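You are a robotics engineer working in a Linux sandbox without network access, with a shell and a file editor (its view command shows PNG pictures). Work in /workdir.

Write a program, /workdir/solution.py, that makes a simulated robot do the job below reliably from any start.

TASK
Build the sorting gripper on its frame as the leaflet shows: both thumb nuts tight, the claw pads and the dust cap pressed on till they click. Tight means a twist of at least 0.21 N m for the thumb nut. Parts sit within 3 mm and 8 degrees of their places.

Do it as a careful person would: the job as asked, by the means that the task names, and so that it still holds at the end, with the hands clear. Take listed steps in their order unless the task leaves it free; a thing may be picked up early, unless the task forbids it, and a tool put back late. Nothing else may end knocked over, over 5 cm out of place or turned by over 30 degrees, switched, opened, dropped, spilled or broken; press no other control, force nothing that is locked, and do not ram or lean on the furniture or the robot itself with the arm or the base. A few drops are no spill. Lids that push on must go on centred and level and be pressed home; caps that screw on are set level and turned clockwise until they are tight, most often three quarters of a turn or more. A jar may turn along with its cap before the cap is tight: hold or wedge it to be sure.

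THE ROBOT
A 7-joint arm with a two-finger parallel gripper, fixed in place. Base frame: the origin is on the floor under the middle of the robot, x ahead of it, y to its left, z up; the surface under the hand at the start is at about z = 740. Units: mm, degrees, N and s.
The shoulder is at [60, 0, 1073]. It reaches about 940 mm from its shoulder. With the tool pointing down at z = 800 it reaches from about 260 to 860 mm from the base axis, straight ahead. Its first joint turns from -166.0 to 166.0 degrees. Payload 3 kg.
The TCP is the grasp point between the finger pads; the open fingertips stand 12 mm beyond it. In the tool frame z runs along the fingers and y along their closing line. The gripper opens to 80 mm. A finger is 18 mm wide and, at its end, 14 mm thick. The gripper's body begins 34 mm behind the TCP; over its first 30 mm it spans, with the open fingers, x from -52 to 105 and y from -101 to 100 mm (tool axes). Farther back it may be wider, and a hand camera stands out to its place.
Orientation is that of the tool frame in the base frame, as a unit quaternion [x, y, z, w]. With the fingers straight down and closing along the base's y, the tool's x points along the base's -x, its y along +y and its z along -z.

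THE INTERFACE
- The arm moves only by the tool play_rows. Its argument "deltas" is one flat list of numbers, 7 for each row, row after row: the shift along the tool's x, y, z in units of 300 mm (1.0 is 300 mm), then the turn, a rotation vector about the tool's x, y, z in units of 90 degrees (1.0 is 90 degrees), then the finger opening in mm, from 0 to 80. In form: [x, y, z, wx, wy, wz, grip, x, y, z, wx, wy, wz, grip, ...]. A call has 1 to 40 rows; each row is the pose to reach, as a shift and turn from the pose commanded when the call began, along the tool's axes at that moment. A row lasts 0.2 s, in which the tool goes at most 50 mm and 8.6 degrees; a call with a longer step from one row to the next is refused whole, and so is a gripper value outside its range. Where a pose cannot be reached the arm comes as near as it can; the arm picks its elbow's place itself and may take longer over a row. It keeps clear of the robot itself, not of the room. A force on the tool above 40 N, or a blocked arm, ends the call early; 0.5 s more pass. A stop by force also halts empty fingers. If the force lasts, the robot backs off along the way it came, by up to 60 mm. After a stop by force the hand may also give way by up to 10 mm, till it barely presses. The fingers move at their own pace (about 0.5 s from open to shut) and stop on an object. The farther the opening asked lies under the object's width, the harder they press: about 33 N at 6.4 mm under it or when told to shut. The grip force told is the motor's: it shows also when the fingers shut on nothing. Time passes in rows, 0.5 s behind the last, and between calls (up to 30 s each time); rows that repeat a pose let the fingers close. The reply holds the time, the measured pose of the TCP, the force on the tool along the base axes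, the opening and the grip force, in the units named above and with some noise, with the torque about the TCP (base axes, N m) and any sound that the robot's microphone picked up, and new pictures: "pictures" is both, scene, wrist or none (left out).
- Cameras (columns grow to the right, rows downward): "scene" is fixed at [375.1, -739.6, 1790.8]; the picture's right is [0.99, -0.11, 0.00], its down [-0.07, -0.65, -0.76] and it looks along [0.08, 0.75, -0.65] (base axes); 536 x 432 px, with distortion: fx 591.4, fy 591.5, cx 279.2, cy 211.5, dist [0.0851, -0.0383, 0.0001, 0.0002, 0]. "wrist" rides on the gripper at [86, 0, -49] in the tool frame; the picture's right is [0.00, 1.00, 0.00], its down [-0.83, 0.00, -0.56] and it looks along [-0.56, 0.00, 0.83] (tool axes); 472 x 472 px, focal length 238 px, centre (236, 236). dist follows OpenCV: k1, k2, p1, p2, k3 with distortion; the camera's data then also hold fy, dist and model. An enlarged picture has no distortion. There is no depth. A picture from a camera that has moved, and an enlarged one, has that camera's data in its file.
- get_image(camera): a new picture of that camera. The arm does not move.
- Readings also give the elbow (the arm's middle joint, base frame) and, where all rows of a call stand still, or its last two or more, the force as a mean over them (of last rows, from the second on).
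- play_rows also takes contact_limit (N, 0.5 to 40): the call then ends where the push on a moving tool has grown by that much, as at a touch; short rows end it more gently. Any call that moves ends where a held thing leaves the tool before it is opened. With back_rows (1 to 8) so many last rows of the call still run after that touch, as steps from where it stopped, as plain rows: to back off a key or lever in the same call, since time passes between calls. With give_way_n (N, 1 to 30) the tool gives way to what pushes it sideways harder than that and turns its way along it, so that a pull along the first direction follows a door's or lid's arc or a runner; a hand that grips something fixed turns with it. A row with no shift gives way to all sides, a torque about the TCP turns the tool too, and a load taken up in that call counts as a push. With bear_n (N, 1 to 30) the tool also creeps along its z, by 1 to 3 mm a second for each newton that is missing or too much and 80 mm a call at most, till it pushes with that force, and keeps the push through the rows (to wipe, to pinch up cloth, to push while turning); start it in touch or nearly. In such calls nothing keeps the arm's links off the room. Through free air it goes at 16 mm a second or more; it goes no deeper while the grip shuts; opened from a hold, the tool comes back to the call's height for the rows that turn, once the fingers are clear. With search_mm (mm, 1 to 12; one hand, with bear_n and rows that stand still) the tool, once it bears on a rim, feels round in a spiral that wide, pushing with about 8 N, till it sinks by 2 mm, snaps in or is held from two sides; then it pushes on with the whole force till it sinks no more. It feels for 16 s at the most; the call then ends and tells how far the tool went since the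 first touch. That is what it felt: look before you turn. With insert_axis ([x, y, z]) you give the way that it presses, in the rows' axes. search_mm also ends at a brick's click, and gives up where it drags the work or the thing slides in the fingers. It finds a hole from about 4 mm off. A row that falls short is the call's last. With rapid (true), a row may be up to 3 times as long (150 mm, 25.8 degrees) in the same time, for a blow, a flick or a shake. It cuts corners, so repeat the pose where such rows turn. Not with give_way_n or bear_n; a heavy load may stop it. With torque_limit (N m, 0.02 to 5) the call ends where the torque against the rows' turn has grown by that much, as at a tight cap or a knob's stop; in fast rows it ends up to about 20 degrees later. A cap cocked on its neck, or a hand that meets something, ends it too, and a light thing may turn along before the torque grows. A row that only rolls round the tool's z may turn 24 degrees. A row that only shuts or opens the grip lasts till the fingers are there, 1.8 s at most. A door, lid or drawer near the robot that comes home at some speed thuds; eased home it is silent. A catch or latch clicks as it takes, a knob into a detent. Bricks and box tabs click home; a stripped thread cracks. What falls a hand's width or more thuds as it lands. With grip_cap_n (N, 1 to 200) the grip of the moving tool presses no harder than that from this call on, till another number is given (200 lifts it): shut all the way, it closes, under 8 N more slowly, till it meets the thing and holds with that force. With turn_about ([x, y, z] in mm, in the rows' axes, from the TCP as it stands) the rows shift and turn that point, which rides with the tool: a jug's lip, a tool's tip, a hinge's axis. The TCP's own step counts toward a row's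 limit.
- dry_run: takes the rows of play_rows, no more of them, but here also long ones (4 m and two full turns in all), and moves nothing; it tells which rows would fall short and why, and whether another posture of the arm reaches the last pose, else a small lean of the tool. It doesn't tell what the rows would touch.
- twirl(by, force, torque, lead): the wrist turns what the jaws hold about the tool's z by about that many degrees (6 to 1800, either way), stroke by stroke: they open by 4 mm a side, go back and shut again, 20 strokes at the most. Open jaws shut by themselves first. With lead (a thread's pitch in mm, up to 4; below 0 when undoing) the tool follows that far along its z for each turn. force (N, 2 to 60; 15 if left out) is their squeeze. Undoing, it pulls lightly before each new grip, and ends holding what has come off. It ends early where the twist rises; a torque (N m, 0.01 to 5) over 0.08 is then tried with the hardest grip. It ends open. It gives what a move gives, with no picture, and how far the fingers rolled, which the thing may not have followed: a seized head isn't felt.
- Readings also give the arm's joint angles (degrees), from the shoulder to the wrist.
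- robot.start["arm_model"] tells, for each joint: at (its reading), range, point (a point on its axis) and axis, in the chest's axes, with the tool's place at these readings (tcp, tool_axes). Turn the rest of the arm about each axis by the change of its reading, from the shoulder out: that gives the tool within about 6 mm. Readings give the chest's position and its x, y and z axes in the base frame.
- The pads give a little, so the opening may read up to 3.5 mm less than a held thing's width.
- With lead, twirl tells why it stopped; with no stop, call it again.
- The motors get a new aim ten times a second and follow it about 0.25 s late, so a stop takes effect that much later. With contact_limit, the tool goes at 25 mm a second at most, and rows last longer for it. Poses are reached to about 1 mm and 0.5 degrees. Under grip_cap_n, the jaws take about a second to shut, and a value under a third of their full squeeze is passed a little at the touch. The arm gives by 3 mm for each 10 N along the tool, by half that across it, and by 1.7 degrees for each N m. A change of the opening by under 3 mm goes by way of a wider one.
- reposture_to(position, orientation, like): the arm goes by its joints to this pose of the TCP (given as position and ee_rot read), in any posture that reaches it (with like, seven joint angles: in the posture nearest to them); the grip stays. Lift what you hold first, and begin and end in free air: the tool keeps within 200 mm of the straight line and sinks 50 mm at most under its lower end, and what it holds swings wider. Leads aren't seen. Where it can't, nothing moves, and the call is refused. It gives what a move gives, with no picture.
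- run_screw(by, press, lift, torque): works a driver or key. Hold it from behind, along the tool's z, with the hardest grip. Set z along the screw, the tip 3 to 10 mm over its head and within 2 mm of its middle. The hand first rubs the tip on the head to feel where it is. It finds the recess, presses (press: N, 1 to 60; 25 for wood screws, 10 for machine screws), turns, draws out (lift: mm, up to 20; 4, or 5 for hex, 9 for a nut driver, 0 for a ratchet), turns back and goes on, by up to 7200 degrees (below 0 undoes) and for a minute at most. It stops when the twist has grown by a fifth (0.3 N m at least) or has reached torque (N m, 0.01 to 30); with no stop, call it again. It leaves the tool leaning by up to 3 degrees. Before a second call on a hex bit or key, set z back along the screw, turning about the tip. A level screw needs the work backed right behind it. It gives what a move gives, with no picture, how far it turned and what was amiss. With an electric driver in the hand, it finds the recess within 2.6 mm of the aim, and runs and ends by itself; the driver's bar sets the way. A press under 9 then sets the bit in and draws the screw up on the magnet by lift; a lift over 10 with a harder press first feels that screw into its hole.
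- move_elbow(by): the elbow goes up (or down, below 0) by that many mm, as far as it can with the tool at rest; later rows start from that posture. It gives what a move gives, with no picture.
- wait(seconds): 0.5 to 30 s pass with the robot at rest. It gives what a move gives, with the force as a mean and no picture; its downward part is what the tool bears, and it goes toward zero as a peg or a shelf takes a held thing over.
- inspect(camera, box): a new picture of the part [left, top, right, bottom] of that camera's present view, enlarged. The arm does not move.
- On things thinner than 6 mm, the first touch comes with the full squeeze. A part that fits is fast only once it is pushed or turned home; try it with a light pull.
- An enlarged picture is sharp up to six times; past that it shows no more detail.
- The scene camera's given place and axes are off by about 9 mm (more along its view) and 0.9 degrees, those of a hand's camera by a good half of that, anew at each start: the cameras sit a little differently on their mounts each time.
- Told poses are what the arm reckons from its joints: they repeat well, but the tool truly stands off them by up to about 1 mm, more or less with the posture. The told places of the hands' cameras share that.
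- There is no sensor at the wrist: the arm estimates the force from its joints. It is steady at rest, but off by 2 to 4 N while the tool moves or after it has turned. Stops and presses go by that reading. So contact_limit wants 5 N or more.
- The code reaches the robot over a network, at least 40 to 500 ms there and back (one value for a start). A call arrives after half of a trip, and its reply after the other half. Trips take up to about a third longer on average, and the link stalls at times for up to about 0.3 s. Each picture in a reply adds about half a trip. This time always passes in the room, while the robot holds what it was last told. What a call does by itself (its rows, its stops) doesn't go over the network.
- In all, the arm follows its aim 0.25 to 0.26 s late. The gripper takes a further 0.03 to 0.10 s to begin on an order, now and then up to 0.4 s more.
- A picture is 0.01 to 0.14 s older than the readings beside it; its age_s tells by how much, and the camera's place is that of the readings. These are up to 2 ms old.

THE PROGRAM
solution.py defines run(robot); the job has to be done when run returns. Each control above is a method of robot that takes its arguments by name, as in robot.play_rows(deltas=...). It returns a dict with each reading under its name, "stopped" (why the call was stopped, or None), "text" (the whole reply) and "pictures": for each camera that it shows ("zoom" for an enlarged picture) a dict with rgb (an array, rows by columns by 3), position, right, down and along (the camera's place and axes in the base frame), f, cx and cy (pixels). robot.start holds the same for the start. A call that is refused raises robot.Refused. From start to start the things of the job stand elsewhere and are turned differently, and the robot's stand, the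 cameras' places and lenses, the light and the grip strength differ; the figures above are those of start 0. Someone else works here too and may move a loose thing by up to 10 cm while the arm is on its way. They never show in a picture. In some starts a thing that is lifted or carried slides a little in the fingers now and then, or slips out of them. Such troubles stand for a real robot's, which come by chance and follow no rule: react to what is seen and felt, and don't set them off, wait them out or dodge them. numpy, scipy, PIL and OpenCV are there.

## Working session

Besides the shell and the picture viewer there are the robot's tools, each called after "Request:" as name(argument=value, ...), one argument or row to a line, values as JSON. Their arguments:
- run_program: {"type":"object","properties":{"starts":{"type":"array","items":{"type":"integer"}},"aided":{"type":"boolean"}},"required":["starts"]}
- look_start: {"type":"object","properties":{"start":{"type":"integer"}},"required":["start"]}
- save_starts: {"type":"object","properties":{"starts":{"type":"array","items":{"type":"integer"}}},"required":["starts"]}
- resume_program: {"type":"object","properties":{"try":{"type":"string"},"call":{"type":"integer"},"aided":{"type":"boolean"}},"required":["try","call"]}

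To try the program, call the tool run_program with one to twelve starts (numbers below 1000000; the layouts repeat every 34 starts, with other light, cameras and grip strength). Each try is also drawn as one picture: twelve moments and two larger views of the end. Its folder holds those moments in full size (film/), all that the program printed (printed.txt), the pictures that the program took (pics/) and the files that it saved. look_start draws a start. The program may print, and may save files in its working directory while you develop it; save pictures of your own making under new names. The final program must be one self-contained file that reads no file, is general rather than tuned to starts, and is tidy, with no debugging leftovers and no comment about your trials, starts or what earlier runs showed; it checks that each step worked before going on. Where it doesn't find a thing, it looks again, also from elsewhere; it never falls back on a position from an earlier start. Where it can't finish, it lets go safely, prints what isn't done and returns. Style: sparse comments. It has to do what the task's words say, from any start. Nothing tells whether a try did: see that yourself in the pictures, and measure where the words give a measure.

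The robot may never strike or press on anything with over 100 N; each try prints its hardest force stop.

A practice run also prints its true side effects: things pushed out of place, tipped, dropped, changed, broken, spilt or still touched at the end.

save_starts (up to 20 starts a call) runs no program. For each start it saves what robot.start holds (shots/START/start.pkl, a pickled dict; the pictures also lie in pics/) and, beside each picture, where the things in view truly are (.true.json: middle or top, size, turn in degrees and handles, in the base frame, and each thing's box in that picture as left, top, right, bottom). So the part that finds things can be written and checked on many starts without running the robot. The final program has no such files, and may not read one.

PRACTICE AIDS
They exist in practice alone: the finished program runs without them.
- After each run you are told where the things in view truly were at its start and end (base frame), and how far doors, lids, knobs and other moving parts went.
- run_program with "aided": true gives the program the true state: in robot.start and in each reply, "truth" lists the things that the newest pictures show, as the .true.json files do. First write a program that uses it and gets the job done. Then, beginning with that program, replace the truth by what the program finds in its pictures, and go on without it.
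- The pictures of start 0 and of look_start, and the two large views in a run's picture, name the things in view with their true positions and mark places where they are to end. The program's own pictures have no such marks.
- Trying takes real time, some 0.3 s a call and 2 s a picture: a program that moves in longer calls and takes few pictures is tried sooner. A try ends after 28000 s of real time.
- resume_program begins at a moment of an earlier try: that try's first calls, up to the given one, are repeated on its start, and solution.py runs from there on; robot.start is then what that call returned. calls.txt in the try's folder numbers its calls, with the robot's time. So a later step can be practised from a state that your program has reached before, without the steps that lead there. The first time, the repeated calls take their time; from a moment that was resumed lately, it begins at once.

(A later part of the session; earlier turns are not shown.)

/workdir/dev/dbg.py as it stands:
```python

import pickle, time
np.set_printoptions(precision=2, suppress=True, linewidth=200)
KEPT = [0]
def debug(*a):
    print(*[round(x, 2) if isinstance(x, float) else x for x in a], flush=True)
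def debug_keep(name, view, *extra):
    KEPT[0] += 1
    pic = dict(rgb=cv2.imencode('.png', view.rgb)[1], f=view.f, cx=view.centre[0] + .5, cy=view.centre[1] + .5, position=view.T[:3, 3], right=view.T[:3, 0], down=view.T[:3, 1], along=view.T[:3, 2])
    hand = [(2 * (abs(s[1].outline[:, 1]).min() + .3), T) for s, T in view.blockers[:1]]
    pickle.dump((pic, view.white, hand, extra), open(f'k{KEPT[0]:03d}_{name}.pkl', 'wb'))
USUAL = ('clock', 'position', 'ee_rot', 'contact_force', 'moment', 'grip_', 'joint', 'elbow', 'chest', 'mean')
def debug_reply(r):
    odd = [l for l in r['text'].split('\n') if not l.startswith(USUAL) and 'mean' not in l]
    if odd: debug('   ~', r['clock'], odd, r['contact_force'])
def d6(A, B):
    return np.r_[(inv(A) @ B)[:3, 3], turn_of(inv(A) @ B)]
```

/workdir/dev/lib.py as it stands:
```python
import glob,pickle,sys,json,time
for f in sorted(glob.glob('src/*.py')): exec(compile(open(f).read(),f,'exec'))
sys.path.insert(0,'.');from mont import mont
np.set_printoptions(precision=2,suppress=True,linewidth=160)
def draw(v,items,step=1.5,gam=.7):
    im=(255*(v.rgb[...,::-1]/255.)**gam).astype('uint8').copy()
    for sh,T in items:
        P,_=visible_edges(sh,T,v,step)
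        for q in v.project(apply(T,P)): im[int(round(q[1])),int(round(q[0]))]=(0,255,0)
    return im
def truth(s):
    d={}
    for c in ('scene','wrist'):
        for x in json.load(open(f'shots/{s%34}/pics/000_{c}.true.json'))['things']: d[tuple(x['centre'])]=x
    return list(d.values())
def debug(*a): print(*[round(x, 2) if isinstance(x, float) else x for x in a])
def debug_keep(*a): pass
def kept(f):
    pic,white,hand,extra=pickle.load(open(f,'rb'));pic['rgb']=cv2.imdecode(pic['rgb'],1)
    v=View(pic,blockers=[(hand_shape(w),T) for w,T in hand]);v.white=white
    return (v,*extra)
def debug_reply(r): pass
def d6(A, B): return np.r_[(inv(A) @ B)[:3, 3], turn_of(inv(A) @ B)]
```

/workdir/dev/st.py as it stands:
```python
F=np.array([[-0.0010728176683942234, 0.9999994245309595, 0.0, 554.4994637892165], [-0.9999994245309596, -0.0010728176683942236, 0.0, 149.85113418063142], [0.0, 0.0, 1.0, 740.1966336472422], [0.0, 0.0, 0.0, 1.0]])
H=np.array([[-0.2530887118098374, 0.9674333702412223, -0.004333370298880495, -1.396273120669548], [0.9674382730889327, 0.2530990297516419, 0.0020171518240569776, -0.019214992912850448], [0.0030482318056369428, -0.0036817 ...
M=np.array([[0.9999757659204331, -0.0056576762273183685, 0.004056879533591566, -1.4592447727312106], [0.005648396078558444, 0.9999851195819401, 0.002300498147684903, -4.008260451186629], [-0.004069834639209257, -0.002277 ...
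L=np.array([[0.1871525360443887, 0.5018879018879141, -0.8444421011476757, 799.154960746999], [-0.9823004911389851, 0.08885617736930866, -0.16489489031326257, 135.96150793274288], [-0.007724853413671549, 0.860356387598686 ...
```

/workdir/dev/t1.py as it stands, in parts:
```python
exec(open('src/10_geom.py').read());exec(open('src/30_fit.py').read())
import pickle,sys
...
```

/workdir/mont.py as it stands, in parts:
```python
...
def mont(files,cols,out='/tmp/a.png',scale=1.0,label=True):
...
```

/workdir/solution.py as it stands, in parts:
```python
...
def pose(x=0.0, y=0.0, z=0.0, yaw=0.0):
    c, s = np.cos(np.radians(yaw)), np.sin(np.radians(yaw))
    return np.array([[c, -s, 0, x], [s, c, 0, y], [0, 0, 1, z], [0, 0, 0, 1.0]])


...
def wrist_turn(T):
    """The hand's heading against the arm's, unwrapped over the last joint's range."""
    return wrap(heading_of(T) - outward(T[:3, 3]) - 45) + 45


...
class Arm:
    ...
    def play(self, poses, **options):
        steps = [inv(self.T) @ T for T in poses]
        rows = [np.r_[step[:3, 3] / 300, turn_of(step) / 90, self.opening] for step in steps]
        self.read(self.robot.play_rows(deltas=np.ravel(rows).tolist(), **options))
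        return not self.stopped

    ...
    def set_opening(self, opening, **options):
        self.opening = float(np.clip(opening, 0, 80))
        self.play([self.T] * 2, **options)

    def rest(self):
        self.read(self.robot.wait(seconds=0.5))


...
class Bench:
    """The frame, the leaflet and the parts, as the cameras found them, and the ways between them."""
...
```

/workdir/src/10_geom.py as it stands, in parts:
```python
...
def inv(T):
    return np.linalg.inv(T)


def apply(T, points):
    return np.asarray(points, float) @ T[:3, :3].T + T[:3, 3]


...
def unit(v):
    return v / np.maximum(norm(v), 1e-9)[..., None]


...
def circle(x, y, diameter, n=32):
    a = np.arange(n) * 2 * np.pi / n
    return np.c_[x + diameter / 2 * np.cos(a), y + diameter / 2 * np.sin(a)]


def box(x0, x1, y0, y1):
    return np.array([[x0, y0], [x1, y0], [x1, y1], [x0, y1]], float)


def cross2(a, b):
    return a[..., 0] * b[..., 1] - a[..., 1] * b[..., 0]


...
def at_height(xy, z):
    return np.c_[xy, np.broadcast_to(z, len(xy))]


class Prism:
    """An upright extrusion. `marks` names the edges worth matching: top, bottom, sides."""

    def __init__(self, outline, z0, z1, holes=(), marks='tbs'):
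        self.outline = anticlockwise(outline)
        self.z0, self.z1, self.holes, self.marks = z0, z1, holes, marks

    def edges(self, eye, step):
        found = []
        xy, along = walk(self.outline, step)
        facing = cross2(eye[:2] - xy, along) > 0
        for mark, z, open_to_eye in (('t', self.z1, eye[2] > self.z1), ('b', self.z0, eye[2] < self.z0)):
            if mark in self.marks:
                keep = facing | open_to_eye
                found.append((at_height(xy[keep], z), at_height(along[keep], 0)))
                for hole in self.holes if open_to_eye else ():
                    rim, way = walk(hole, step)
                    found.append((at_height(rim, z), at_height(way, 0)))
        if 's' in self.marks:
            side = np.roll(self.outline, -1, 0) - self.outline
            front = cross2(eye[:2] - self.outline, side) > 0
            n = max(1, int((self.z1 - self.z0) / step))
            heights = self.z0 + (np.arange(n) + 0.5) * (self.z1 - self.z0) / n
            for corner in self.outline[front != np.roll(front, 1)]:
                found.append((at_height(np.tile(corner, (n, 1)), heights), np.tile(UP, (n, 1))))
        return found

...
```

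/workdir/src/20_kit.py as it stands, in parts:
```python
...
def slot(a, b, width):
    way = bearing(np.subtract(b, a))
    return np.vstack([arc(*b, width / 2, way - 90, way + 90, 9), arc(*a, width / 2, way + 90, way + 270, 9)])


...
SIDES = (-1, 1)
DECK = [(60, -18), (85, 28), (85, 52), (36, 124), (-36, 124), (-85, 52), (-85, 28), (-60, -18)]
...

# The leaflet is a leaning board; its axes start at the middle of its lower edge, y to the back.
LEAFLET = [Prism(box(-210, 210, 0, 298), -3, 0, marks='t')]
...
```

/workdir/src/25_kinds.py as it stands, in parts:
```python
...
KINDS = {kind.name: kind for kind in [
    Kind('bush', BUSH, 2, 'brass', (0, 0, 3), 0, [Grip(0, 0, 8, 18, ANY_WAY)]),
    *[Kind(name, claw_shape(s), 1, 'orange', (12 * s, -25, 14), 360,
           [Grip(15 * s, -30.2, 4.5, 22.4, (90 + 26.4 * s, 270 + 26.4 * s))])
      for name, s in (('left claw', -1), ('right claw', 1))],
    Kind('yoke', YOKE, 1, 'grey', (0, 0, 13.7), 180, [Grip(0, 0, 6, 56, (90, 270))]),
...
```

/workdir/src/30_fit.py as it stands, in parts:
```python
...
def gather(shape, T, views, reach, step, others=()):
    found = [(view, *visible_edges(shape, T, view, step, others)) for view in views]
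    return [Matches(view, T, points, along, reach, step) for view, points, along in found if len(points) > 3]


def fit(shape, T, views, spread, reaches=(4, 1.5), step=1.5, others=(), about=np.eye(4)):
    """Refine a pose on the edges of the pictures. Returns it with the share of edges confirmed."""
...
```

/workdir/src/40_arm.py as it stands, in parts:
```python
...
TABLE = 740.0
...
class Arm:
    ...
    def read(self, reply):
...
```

View /tmp/a.png

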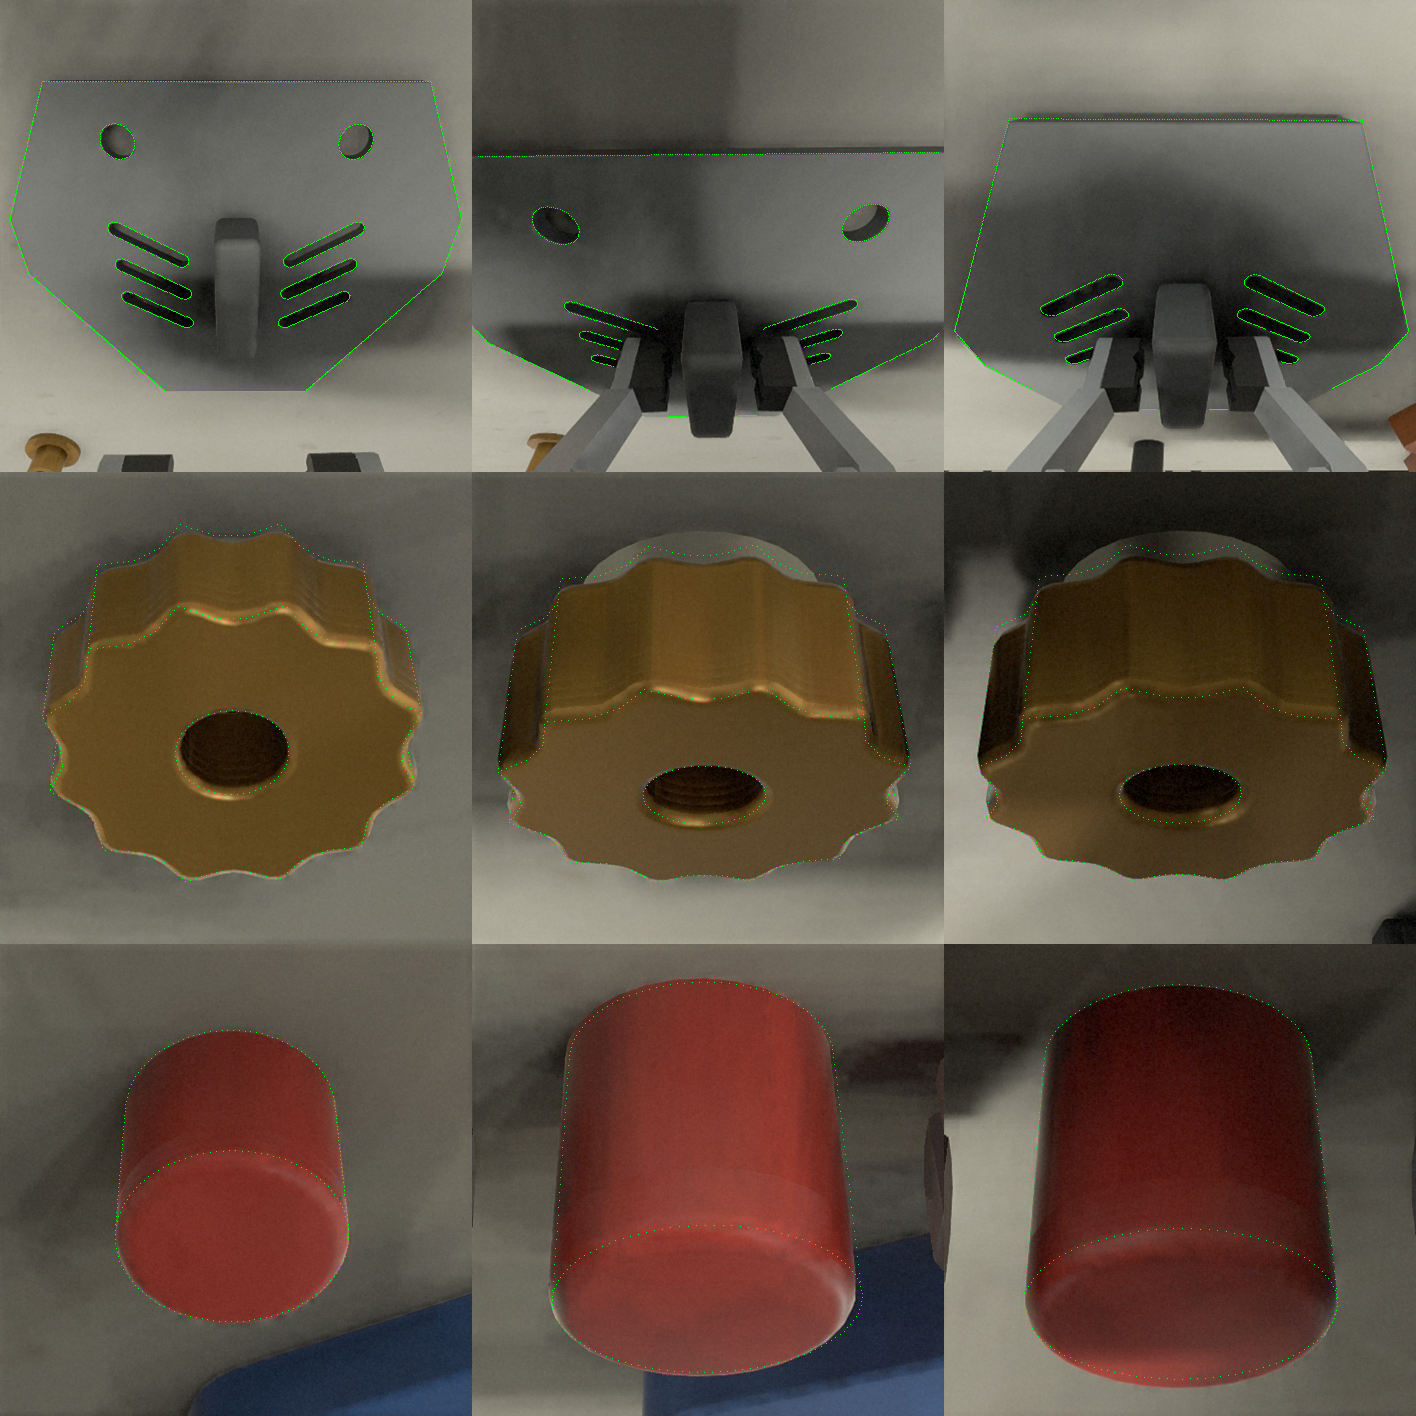

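```bash
cd /workdir && python3 - <<'E'
s=open('src/10_geom.py').read()
s=s.replace('''"""An upright extrusion. `marks` names the edges worth matching: top, bottom, sides."""''','''"""An upright extrusion. `marks` names the edges worth matching: top, far half of the top, bottom, sides."""''')
s=s.replace('''        if 's' in self.marks:
''','''        if 'f' in self.marks:
            found.append((at_height(xy[~facing], self.z1), at_height(along[~facing], 0)))
            for rim, way in (walk(hole, step) for hole in self.holes):
                near = cross2(eye[:2] - rim, way) > 0
                found.append((at_height(rim[near], self.z1), at_height(way[near], 0)))
        if 's' in self.marks:
''')
open('src/10_geom.py','w').write(s)
E
cat > dev/t12.py <<'E'
exec(open('dev/lib.py').read())
from scipy.optimize import minimize
groups={}
for f in sorted(glob.glob('runs/013_start22/k*.pkl'))[1:]:
    v,name,T=kept(f);groups.setdefault(name,[]).append((v,T))
def nut(p):
    o=circle(0,0,2,72)*np.tile([p[0],p[1],p[2],p[3],p[2],p[1]],12)[:,None]
    return [Prism(o*p[9],p[4],p[5],[circle(0,0,p[6])],marks='f'),Prism(o,p[4],p[5]-1,marks='bs'),Prism(circle(0,0,p[7]),p[8],2,marks='b')]
def cap(p):
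    return [Prism(circle(0,0,p[0],48),p[1],p[3]-2,marks='bs'),Prism(circle(0,0,p[2],48),p[3]-2,p[3],marks='f')]
def pad(p):
    return [Prism(box(-p[0],p[0],-p[1],p[1]), p[2], p[3], [circle(0, 0, p[4])], marks='ts'),*[Prism(box(p[5]* s, p[0]* s, -p[1],p[1]), p[6], p[2], marks='bs') for s in SIDES]]
M={'nut':(nut,[15.8,15.2,14.3,14,5.2,15.8,9.4,24,0.1,.99]),'cap':(cap,[19,.2,17.5,16.8]),'pad':(pad,[14.6,17.85,12,18.6,7.1,7.6,.1])}
ims=[]
for name,(mk,p) in M.items():
    g=groups[name];views=[v for v,_ in g];T=g[-1][1];p=np.array(p,float);k=KINDS[name]
    T[2,3]=TABLE+.1
    for it in range(3):
        T,sc=fit(mk(p),T,views,(3,3,0,0,0,3),(2,1),.6)
        Ts=[]
        for v in views:
            A=np.eye(4);A[:3,:3]=(inv(T)@v.T)[:3,:3]
            ray=unit(apply(inv(T),v.eye)-k.middle);A[:3,2]=-ray;A[:3,0]=unit(np.cross(A[:3,1],A[:3,2]));A[:3,1]=np.cross(A[:3,2],A[:3,0])
            Ts.append(fit(mk(p),T,[v],(.3,.3,0,0,0,0),(1,),.6,about=A)[0])
        def cost(p,tol):
            w=[]
            for v,t in zip(views,Ts):
                for m in gather(mk(p),t,[v],1.5,.5):
                    off=m.where*m.scale[:,None];w.append((m.worth*np.exp(-.5*(off/tol)**2)).max(1))
            return -np.concatenate(w).mean()
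        for i in range(len(p)):
            st=(.5,.25,.1)[it]*(.06 if name=='nut' and i==9 else 1)
            c=[(cost(p+d*st*np.eye(len(p))[i],(.5,.3,.2)[it]),d) for d in (-2,-1,-.5,0,.5,1,2)]
            p[i]+=min(c)[1]*st
        print(name,p,sc,min(c)[0])
    for v in views:
        tool=v.blockers[0][1];G=inv(T)@tool;G[:3,3]=0
        A,s=fit(mk(p),T,[v],(3,3,3,0,0,2),(3,1.5,1),k.step,about=G)
        B,s2=fit(mk(p),T,[v],(3,3,3,0,4,2),(3,1.5,1),k.step,about=G)
        print('    ',round(s,2),d6(T@G,A@G)[[0,1,2,5]],d6(T@G,B@G)[[0,2,4]])
    for f in sorted(glob.glob('runs/009_start22/k*hand.pkl')):
        v,n,_,aT,G=kept(f)
        if n==name:
            B,s=fit(mk(p),aT@inv(G),[v],(3,.5,3,.5,4,.7),(4,2,1),k.step,about=G);print('  hand',s,d6(aT,B@G));ims.append(draw(v,[(mk(p),B)],.5))
mont(ims,5,scale=.6)
E
time python3 dev/t12.py
```

```text
nut [15.8  14.95 14.3  14.    5.45 15.8   9.4  23.    0.6   0.99] 0.7824659976461934 -0.9230038692332314
nut [15.8  14.95 14.43 14.    5.45 15.8   9.28 22.75  0.6   0.98] 0.8714574318192984 -0.8901110088929874
nut [15.75 15.05 14.43 14.05  5.5  15.8   9.28 22.8   0.6   0.98] 0.8777781448664991 -0.8327406937973737
     0.91 [ 0.02  0.15  0.11 -0.02] [ 0.22 -0.01  0.52]
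     0.93 [-0.07  0.01  0.18 -0.09] [0.08 0.1  0.32]
     0.94 [ 0.4  -0.06 -0.01  0.07] [ 0.44 -0.03  0.06]
     0.93 [ 0.98 -0.15 -0.9  -0.59] [ 1.1  -0.98  0.31]
     0.92 [ 0.12  0.02  0.03 -0.33] [ 0.25 -0.04  0.32]
     0.94 [ 0.41  0.13 -0.08 -0.09] [ 0.45 -0.09  0.07]
  hand 0.9402279832557806 [ 0.76 -0.04 -0.35  0.09 -0.04 -0.38]
  hand 0.9533992589157502 [ 1.17 -0.06 -2.17  0.14  0.15 -0.34]
cap [19.    0.2  17.75 16.8 ] 0.9049080464436411 -0.9575991494816479
cap [19.    0.2  17.88 16.8 ] 0.9086181733057338 -0.9287681328408369
cap [18.95  0.2  17.82 16.8 ] 0.9035562807588341 -0.893351128754709
     0.93 [ 0.19  0.08 -0.27  0.2 ] [ 0.14 -0.52 -2.06]
     0.94 [ 0.32  0.03 -0.2  -0.03] [ 0.24 -0.19 -0.51]
     0.96 [ 0.24 -0.23  0.16 -0.41] [ 0.06  0.22 -0.56]
     0.94 [ 0.05 -0.11  0.   -0.45] [0.1  0.14 1.37]
     0.94 [-0.26  0.01  0.41  0.77] [-0.34  0.42 -0.56]
     0.96 [-0.17  0.05  0.09 -0.55] [-0.52  0.21 -1.23]
  hand 0.9400400208791748 [-0.91 -0.01 -0.72  0.22 -0.41  0.02]
pad [14.85 17.85 11.   18.6   7.1   7.6   0.1 ] 0.794601843446993 -0.8624965276412865
pad [14.72 17.85 11.25 18.6   6.97  7.6   0.23] 0.8039887379324694 -0.7926126708063271
pad [14.72 17.9  11.3  18.55  7.02  7.65  0.23] 0.8111329488163441 -0.7075903727411891
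     0.82 [ 0.11  0.08 -0.06  0.47] [ 0.33 -0.25  1.12]
     0.86 [ 0.24 -0.14 -0.28  0.4 ] [ 0.09 -0.21 -0.24]
     0.86 [-0.51 -0.19  0.2   0.28] [-0.26  0.11  0.48]
     0.85 [ 0.53 -0.11 -0.44  0.12] [ 0.53 -0.44  0.01]
     0.81 [ 0.16 -0.09 -0.2   0.41] [ 0.36 -0.36  0.66]
     0.88 [ 0.04 -0.15 -0.23  0.35] [ 0.17 -0.27  0.22]
  hand 0.8266315904826099 [-0.56 -0.14  0.28 -0.05 -0.46  0.02]
  hand 0.8675787040837433 [-0.49  0.01 -0.6  -0.06 -0.22 -0.37]
real	0m30.680s
user	0m30.544s
sys	0m0.485s
```

```bash
cd /workdir && python3 - <<'E'
s=open('src/20_kit.py').read()
a=s.index('COVER = ');b=s.index('# The leaflet')
s=s[:a]+'''COVER = [Prism(DECK, 0, 5.6, [circle(40 * s, 0, 11.4) for s in SIDES]
               + [slot((22 * s, y + 14), (46 * s, y), 6) for s in SIDES for y in (32, 48, 64)], marks='t'),
         Prism(box(-8, 8, 27, 80), 5.6, 28, marks='')]
LOBES = circle(0, 0, 2, 72) * np.tile([15.75, 15.05, 14.43, 14.05, 14.43, 15.05], 12)[:, None]
NUT = [Prism(0.98 * LOBES, 5.5, 15.8, [circle(0, 0, 9.3)], marks='f'), Prism(LOBES, 5.5, 14.8, marks='bs'),
       Prism(circle(0, 0, 22.8), 0.6, 5.5, marks='b')]
PAD = [Prism(box(-14.65, 14.65, -17.9, 17.9), 11.3, 18.55, [circle(0, 0, 7)], marks='ts'),
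       *[Prism(box(7.65 * s, 14.65 * s, -17.9, 17.9), 0.2, 11.3, marks='bs') for s in SIDES]]
CAP = [Prism(circle(0, 0, 18.95, 48), 0.2, 14.8, marks='bs'), Prism(circle(0, 0, 17.8, 48), 14.8, 16.8, marks='f')]

'''+s[b:]
open('src/20_kit.py','w').write(s)
E
cat > dev/m5.py <<'E'
def run(robot):
    b=Bench(robot);a=b.arm
    def st(tag): debug(tag,a.reply['clock'],round(wrist_turn(a.T),1),a.reply['moment'][2],a.width)
    def series(step,n):
        m=[]
        for i in range(n):
            a.play([a.T@pose(yaw=step)]) if step else a.rest()
            m.append(a.reply['moment'][2])
        debug(step,round(wrist_turn(a.T),1),a.width,np.array(m),float(np.mean(m)))
    series(0,10)
    a.set_opening(0);series(0,6)
    series(1.5,8);series(0,10)
    for k in range(4): series(3,8)
    a.set_opening(40);series(0,10)
E
cat src/*.py dev/dbg.py dev/st.py dev/m5.py > solution.py; grep -A3 "===== .* claw" runs/009_start22/printed.txt | head -3; grep -E "^(=====|grip|hand|placed)" runs/009_start22/printed.txt | head -40 | cut -c1-120
```

```text
===== left claw 114.2 [3.8, 16.8, 8.2, 136.2, -5.0, 26.9, 15.9]
table 0.88 [ 0.58  0.13 -0.41  0.    0.   -0.42]
at [ 0.36  0.07  0.09  0.01  0.11 -0.35]
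===== bush 32.4 [18.8, 8.5, -1.9, 134.4, 0.7, 37.2, 79.4]
grip 16.6 44.9 [ 0.8  0.3 -1. ] [-0.35 -0.06  0.02  0.07  0.15  0.15]
hand 0.9 [ 0.15 -0.02 -0.16  0.06  0.04  0.  ] 16.6
placed 0.91 [-0.58  0.15  0.14  0.07  0.09  0.58]
===== bush 74.6 [9.9, 19.9, 10.5, 131.4, -7.2, 29.1, 26.1]
grip 16.6 44.8 [ 1.9  0.1 -1.1] [-0.3  -0.48 -1.16  0.    0.11  0.02]
hand 0.92 [ 0.31 -0.02  0.88  0.38  0.15  0.03] 16.6
placed 0.9 [-0.21  0.43  0.21 -0.05 -0.03  1.66]
===== left claw 114.2 [3.8, 16.8, 8.2, 136.2, -5.0, 26.9, 15.9]
grip 23.2 44.9 [ 0.1 -1.3 -0.7] [ 0.59 -0.28  0.19  0.2  -0.25 -0.35]
hand 0.83 [-0.39  0.96 -0.26 -0.33  0.46 -2.29] 23.2
placed 0.83 [-0.58 -0.2   0.51 -0.07 -1.27 -0.07]
===== right claw 151.3 [14.8, 17.3, 8.5, 135.9, -6.5, 27.1, 57.4]
grip 23.4 45.0 [-1.2 -0.9  3.5] [ 0.01  0.52  0.22  0.06  0.15 -0.05]
hand 0.84 [ 0.09 -1.05  3.25  0.09 -4.49  2.14] 23.2
placed 0.83 [ 0.73 -0.72  0.19  0.1   0.39 -0.4 ]
===== yoke 193.9 [3.4, 13.8, 8.0, 139.4, -5.9, 31.6, -11.8]
grip 55.2 45.1 [ 1.2  0.5 -1.3] [ 0.02  0.16  0.4   0.28 -0.3  -0.3 ]
hand 0.94 [ 0.58 -0.08 -0.67 -0.2  -0.01  0.03] 55.2
placed 0.88 [-0.25 -0.39  0.45 -0.26  0.    0.33]
===== link 229.0 [7.3, 28.5, 7.3, 116.1, -6.0, 36.0, 18.1]
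grip 17.0 45.2 [-0.4 -1.8 -2.1] [ 0.03  0.7   0.08 -0.   -0.16  0.45]
hand 0.89 [-0.43 -0.05 -0.15 -0.03  0.11 -0.19] 17.0
placed 0.86 [ 0.04  0.24 -0.15 -0.21 -0.36 -0.28]
===== link 267.7 [20.5, 25.6, -1.3, 118.7, 0.7, 35.8, 68.4]
grip 17.0 44.9 [-1.   0.2  0.8] [-0.12 -0.12  0.02  0.06 -0.1   0.14]
hand 0.86 [ 0.17 -0.05 -0.14  0.   -0.21  0.14] 17.0
placed 0.89 [ 1.14 -0.79  0.02 -1.13  0.31 -0.22]
===== spacer 308.3 [-6.7, 23.4, 16.8, 124.9, -10.3, 31.5, -31.5]
grip 21.8 44.8 [-0.4 -1.1  0.9] [ 0.81  0.14 -0.    0.15 -0.07  0.11]
hand 0.95 [-0.75 -0.03  0.13 -0.05  0.32 -0.03] 21.8
placed 0.84 [ 0.26  0.15  0.26  0.08  0.04 -2.4 ]
===== spacer 345.1 [13.0, 17.8, 7.8, 131.5, -5.3, 30.9, 25.1]
grip 22.0 44.7 [ 0.6 -0.1 -0.5] [-0.    0.29  0.04 -0.41 -0.   -0.1 ]
hand 0.96 [ 0.1  -0.06 -0.21  0.33  0.22 -0.02] 22.0
placed 0.88 [ 0.15  0.06  0.45 -0.04  0.16 -1.06]
===== cover 383.9 [5.5, 14.9, 6.8, 136.4, -3.6, 28.4, 14.9]
grip 16.0 45.0 [ 0.6  1.7 -0.4] [-0.66  0.54 -0.75  0.12 -0.23 -0.21]
hand 0.64 [ 2.   -0.37 -0.29 -0.25  1.13  0.01] 16.0
placed 0.81 [-0.18  0.76  0.24  0.08  0.13 -0.39]
```

Request:
resume_program(
  try="011_start22",
  call=274,
)

```text
start 22: the program ran to its end; ended at 755 s after 78 calls; force stops 0; side effects: none; picture: runs/014_start22/film.png
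truly, at the start (base frame, mm): flanged bush middle [685.0, 378.0, 749.0], turned -89.0 degrees; left claw middle [463.0, 328.0, 755.0], turned -75.0 degrees; drive link middle [743.0, -72.0, 745.0], turned 89.0 degrees; post spacer middle [405.0, 512.0, 749.0], turned 110.0 degrees; flanged bush middle [648.0, -116.0, 749.0], turned -42.0 degrees; right claw middle [531.0, -1.0, 755.0], turned -67.0 degrees; drive link middle [577.0, -130.0, 745.0], turned -119.0 degrees; post spacer middle [607.0, 317.0, 749.0], turned 77.0 degrees; drive yoke middle [376.0, -7.0, 755.0], turned -72.0 degrees; cover plate middle [556.0, 489.0, 754.0], turned -90.0 degrees; claw pad middle [473.0, -178.0, 749.0], turned -62.0 degrees; thumb nut middle [557.0, -223.0, 748.0], turned -40.0 degrees; claw pad middle [496.0, -283.0, 749.0], turned 31.0 degrees; thumb nut middle [692.0, -20.0, 748.0], turned 88.0 degrees; dust cap middle [704.0, -92.0, 748.0], turned -16.0 degrees
truly, at the end (base frame, mm): left claw middle [494.0, 202.0, 784.0], turned -90.0 degrees; drive link middle [617.0, 194.0, 788.0], turned -50.0 degrees; post spacer middle [555.0, 110.0, 792.0], turned 42.0 degrees; flanged bush middle [555.0, 110.0, 775.0], turned -41.0 degrees; right claw middle [493.0, 98.0, 784.0], turned -90.0 degrees; post spacer middle [555.0, 190.0, 792.0], turned 36.0 degrees; cover plate middle [609.0, 150.0, 815.0], turned -90.0 degrees; claw pad middle [473.0, -178.0, 749.0], turned -62.0 degrees; thumb nut middle [557.0, -223.0, 748.0], turned -40.0 degrees; claw pad middle [496.0, -283.0, 749.0], turned 31.0 degrees; thumb nut middle [555.0, 190.0, 815.0], turned 144.0 degrees; dust cap middle [704.0, -92.0, 748.0], turned -16.0 degrees; leaflet middle [902.0, 156.0, 873.0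], turned -80.0 degrees
   ~ 652.8 ['fingers rolled: 209.0', 'strokes: 4', 'stopped: the twist at the wrist rose to the torque asked for'] [-2.5, -1.9, 0.2]
0 63.1 48.0 [-0.03 -0.02  0.03 -0.02 -0.08 -0.11 -0.04  0.01  0.    0.03] -0.02
0 63.5 30.6 [ 0.14 -0.06 -0.06 -0.16  0.06  0.02] -0.01
1.5 52.5 30.6 [0.35 0.43 0.39 0.34 0.34 0.41 0.43 0.52] 0.4
0 51.7 30.6 [ 0.4   0.17  0.02  0.38  0.21  0.29  0.14  0.05  0.19 -0.02] 0.18
3 27.6 31.2 [0.68 0.56 0.52 0.18 0.4  0.26 0.1  0.17] 0.36
3 3.8 31.4 [0.02 0.26 0.6  0.45 0.53 0.45 0.4  0.19] 0.36
3 -19.5 31.2 [0.2  0.04 0.01 0.12 0.58 0.71 0.6  0.54] 0.35
3 -43.3 30.6 [0.49 0.53 0.09 0.26 0.27 0.09 0.45 0.64] 0.35
0 -44.5 39.6 [0.07 0.08 0.08 0.08 0.14 0.13 0.12 0.1  0.08 0.06] 0.09
```

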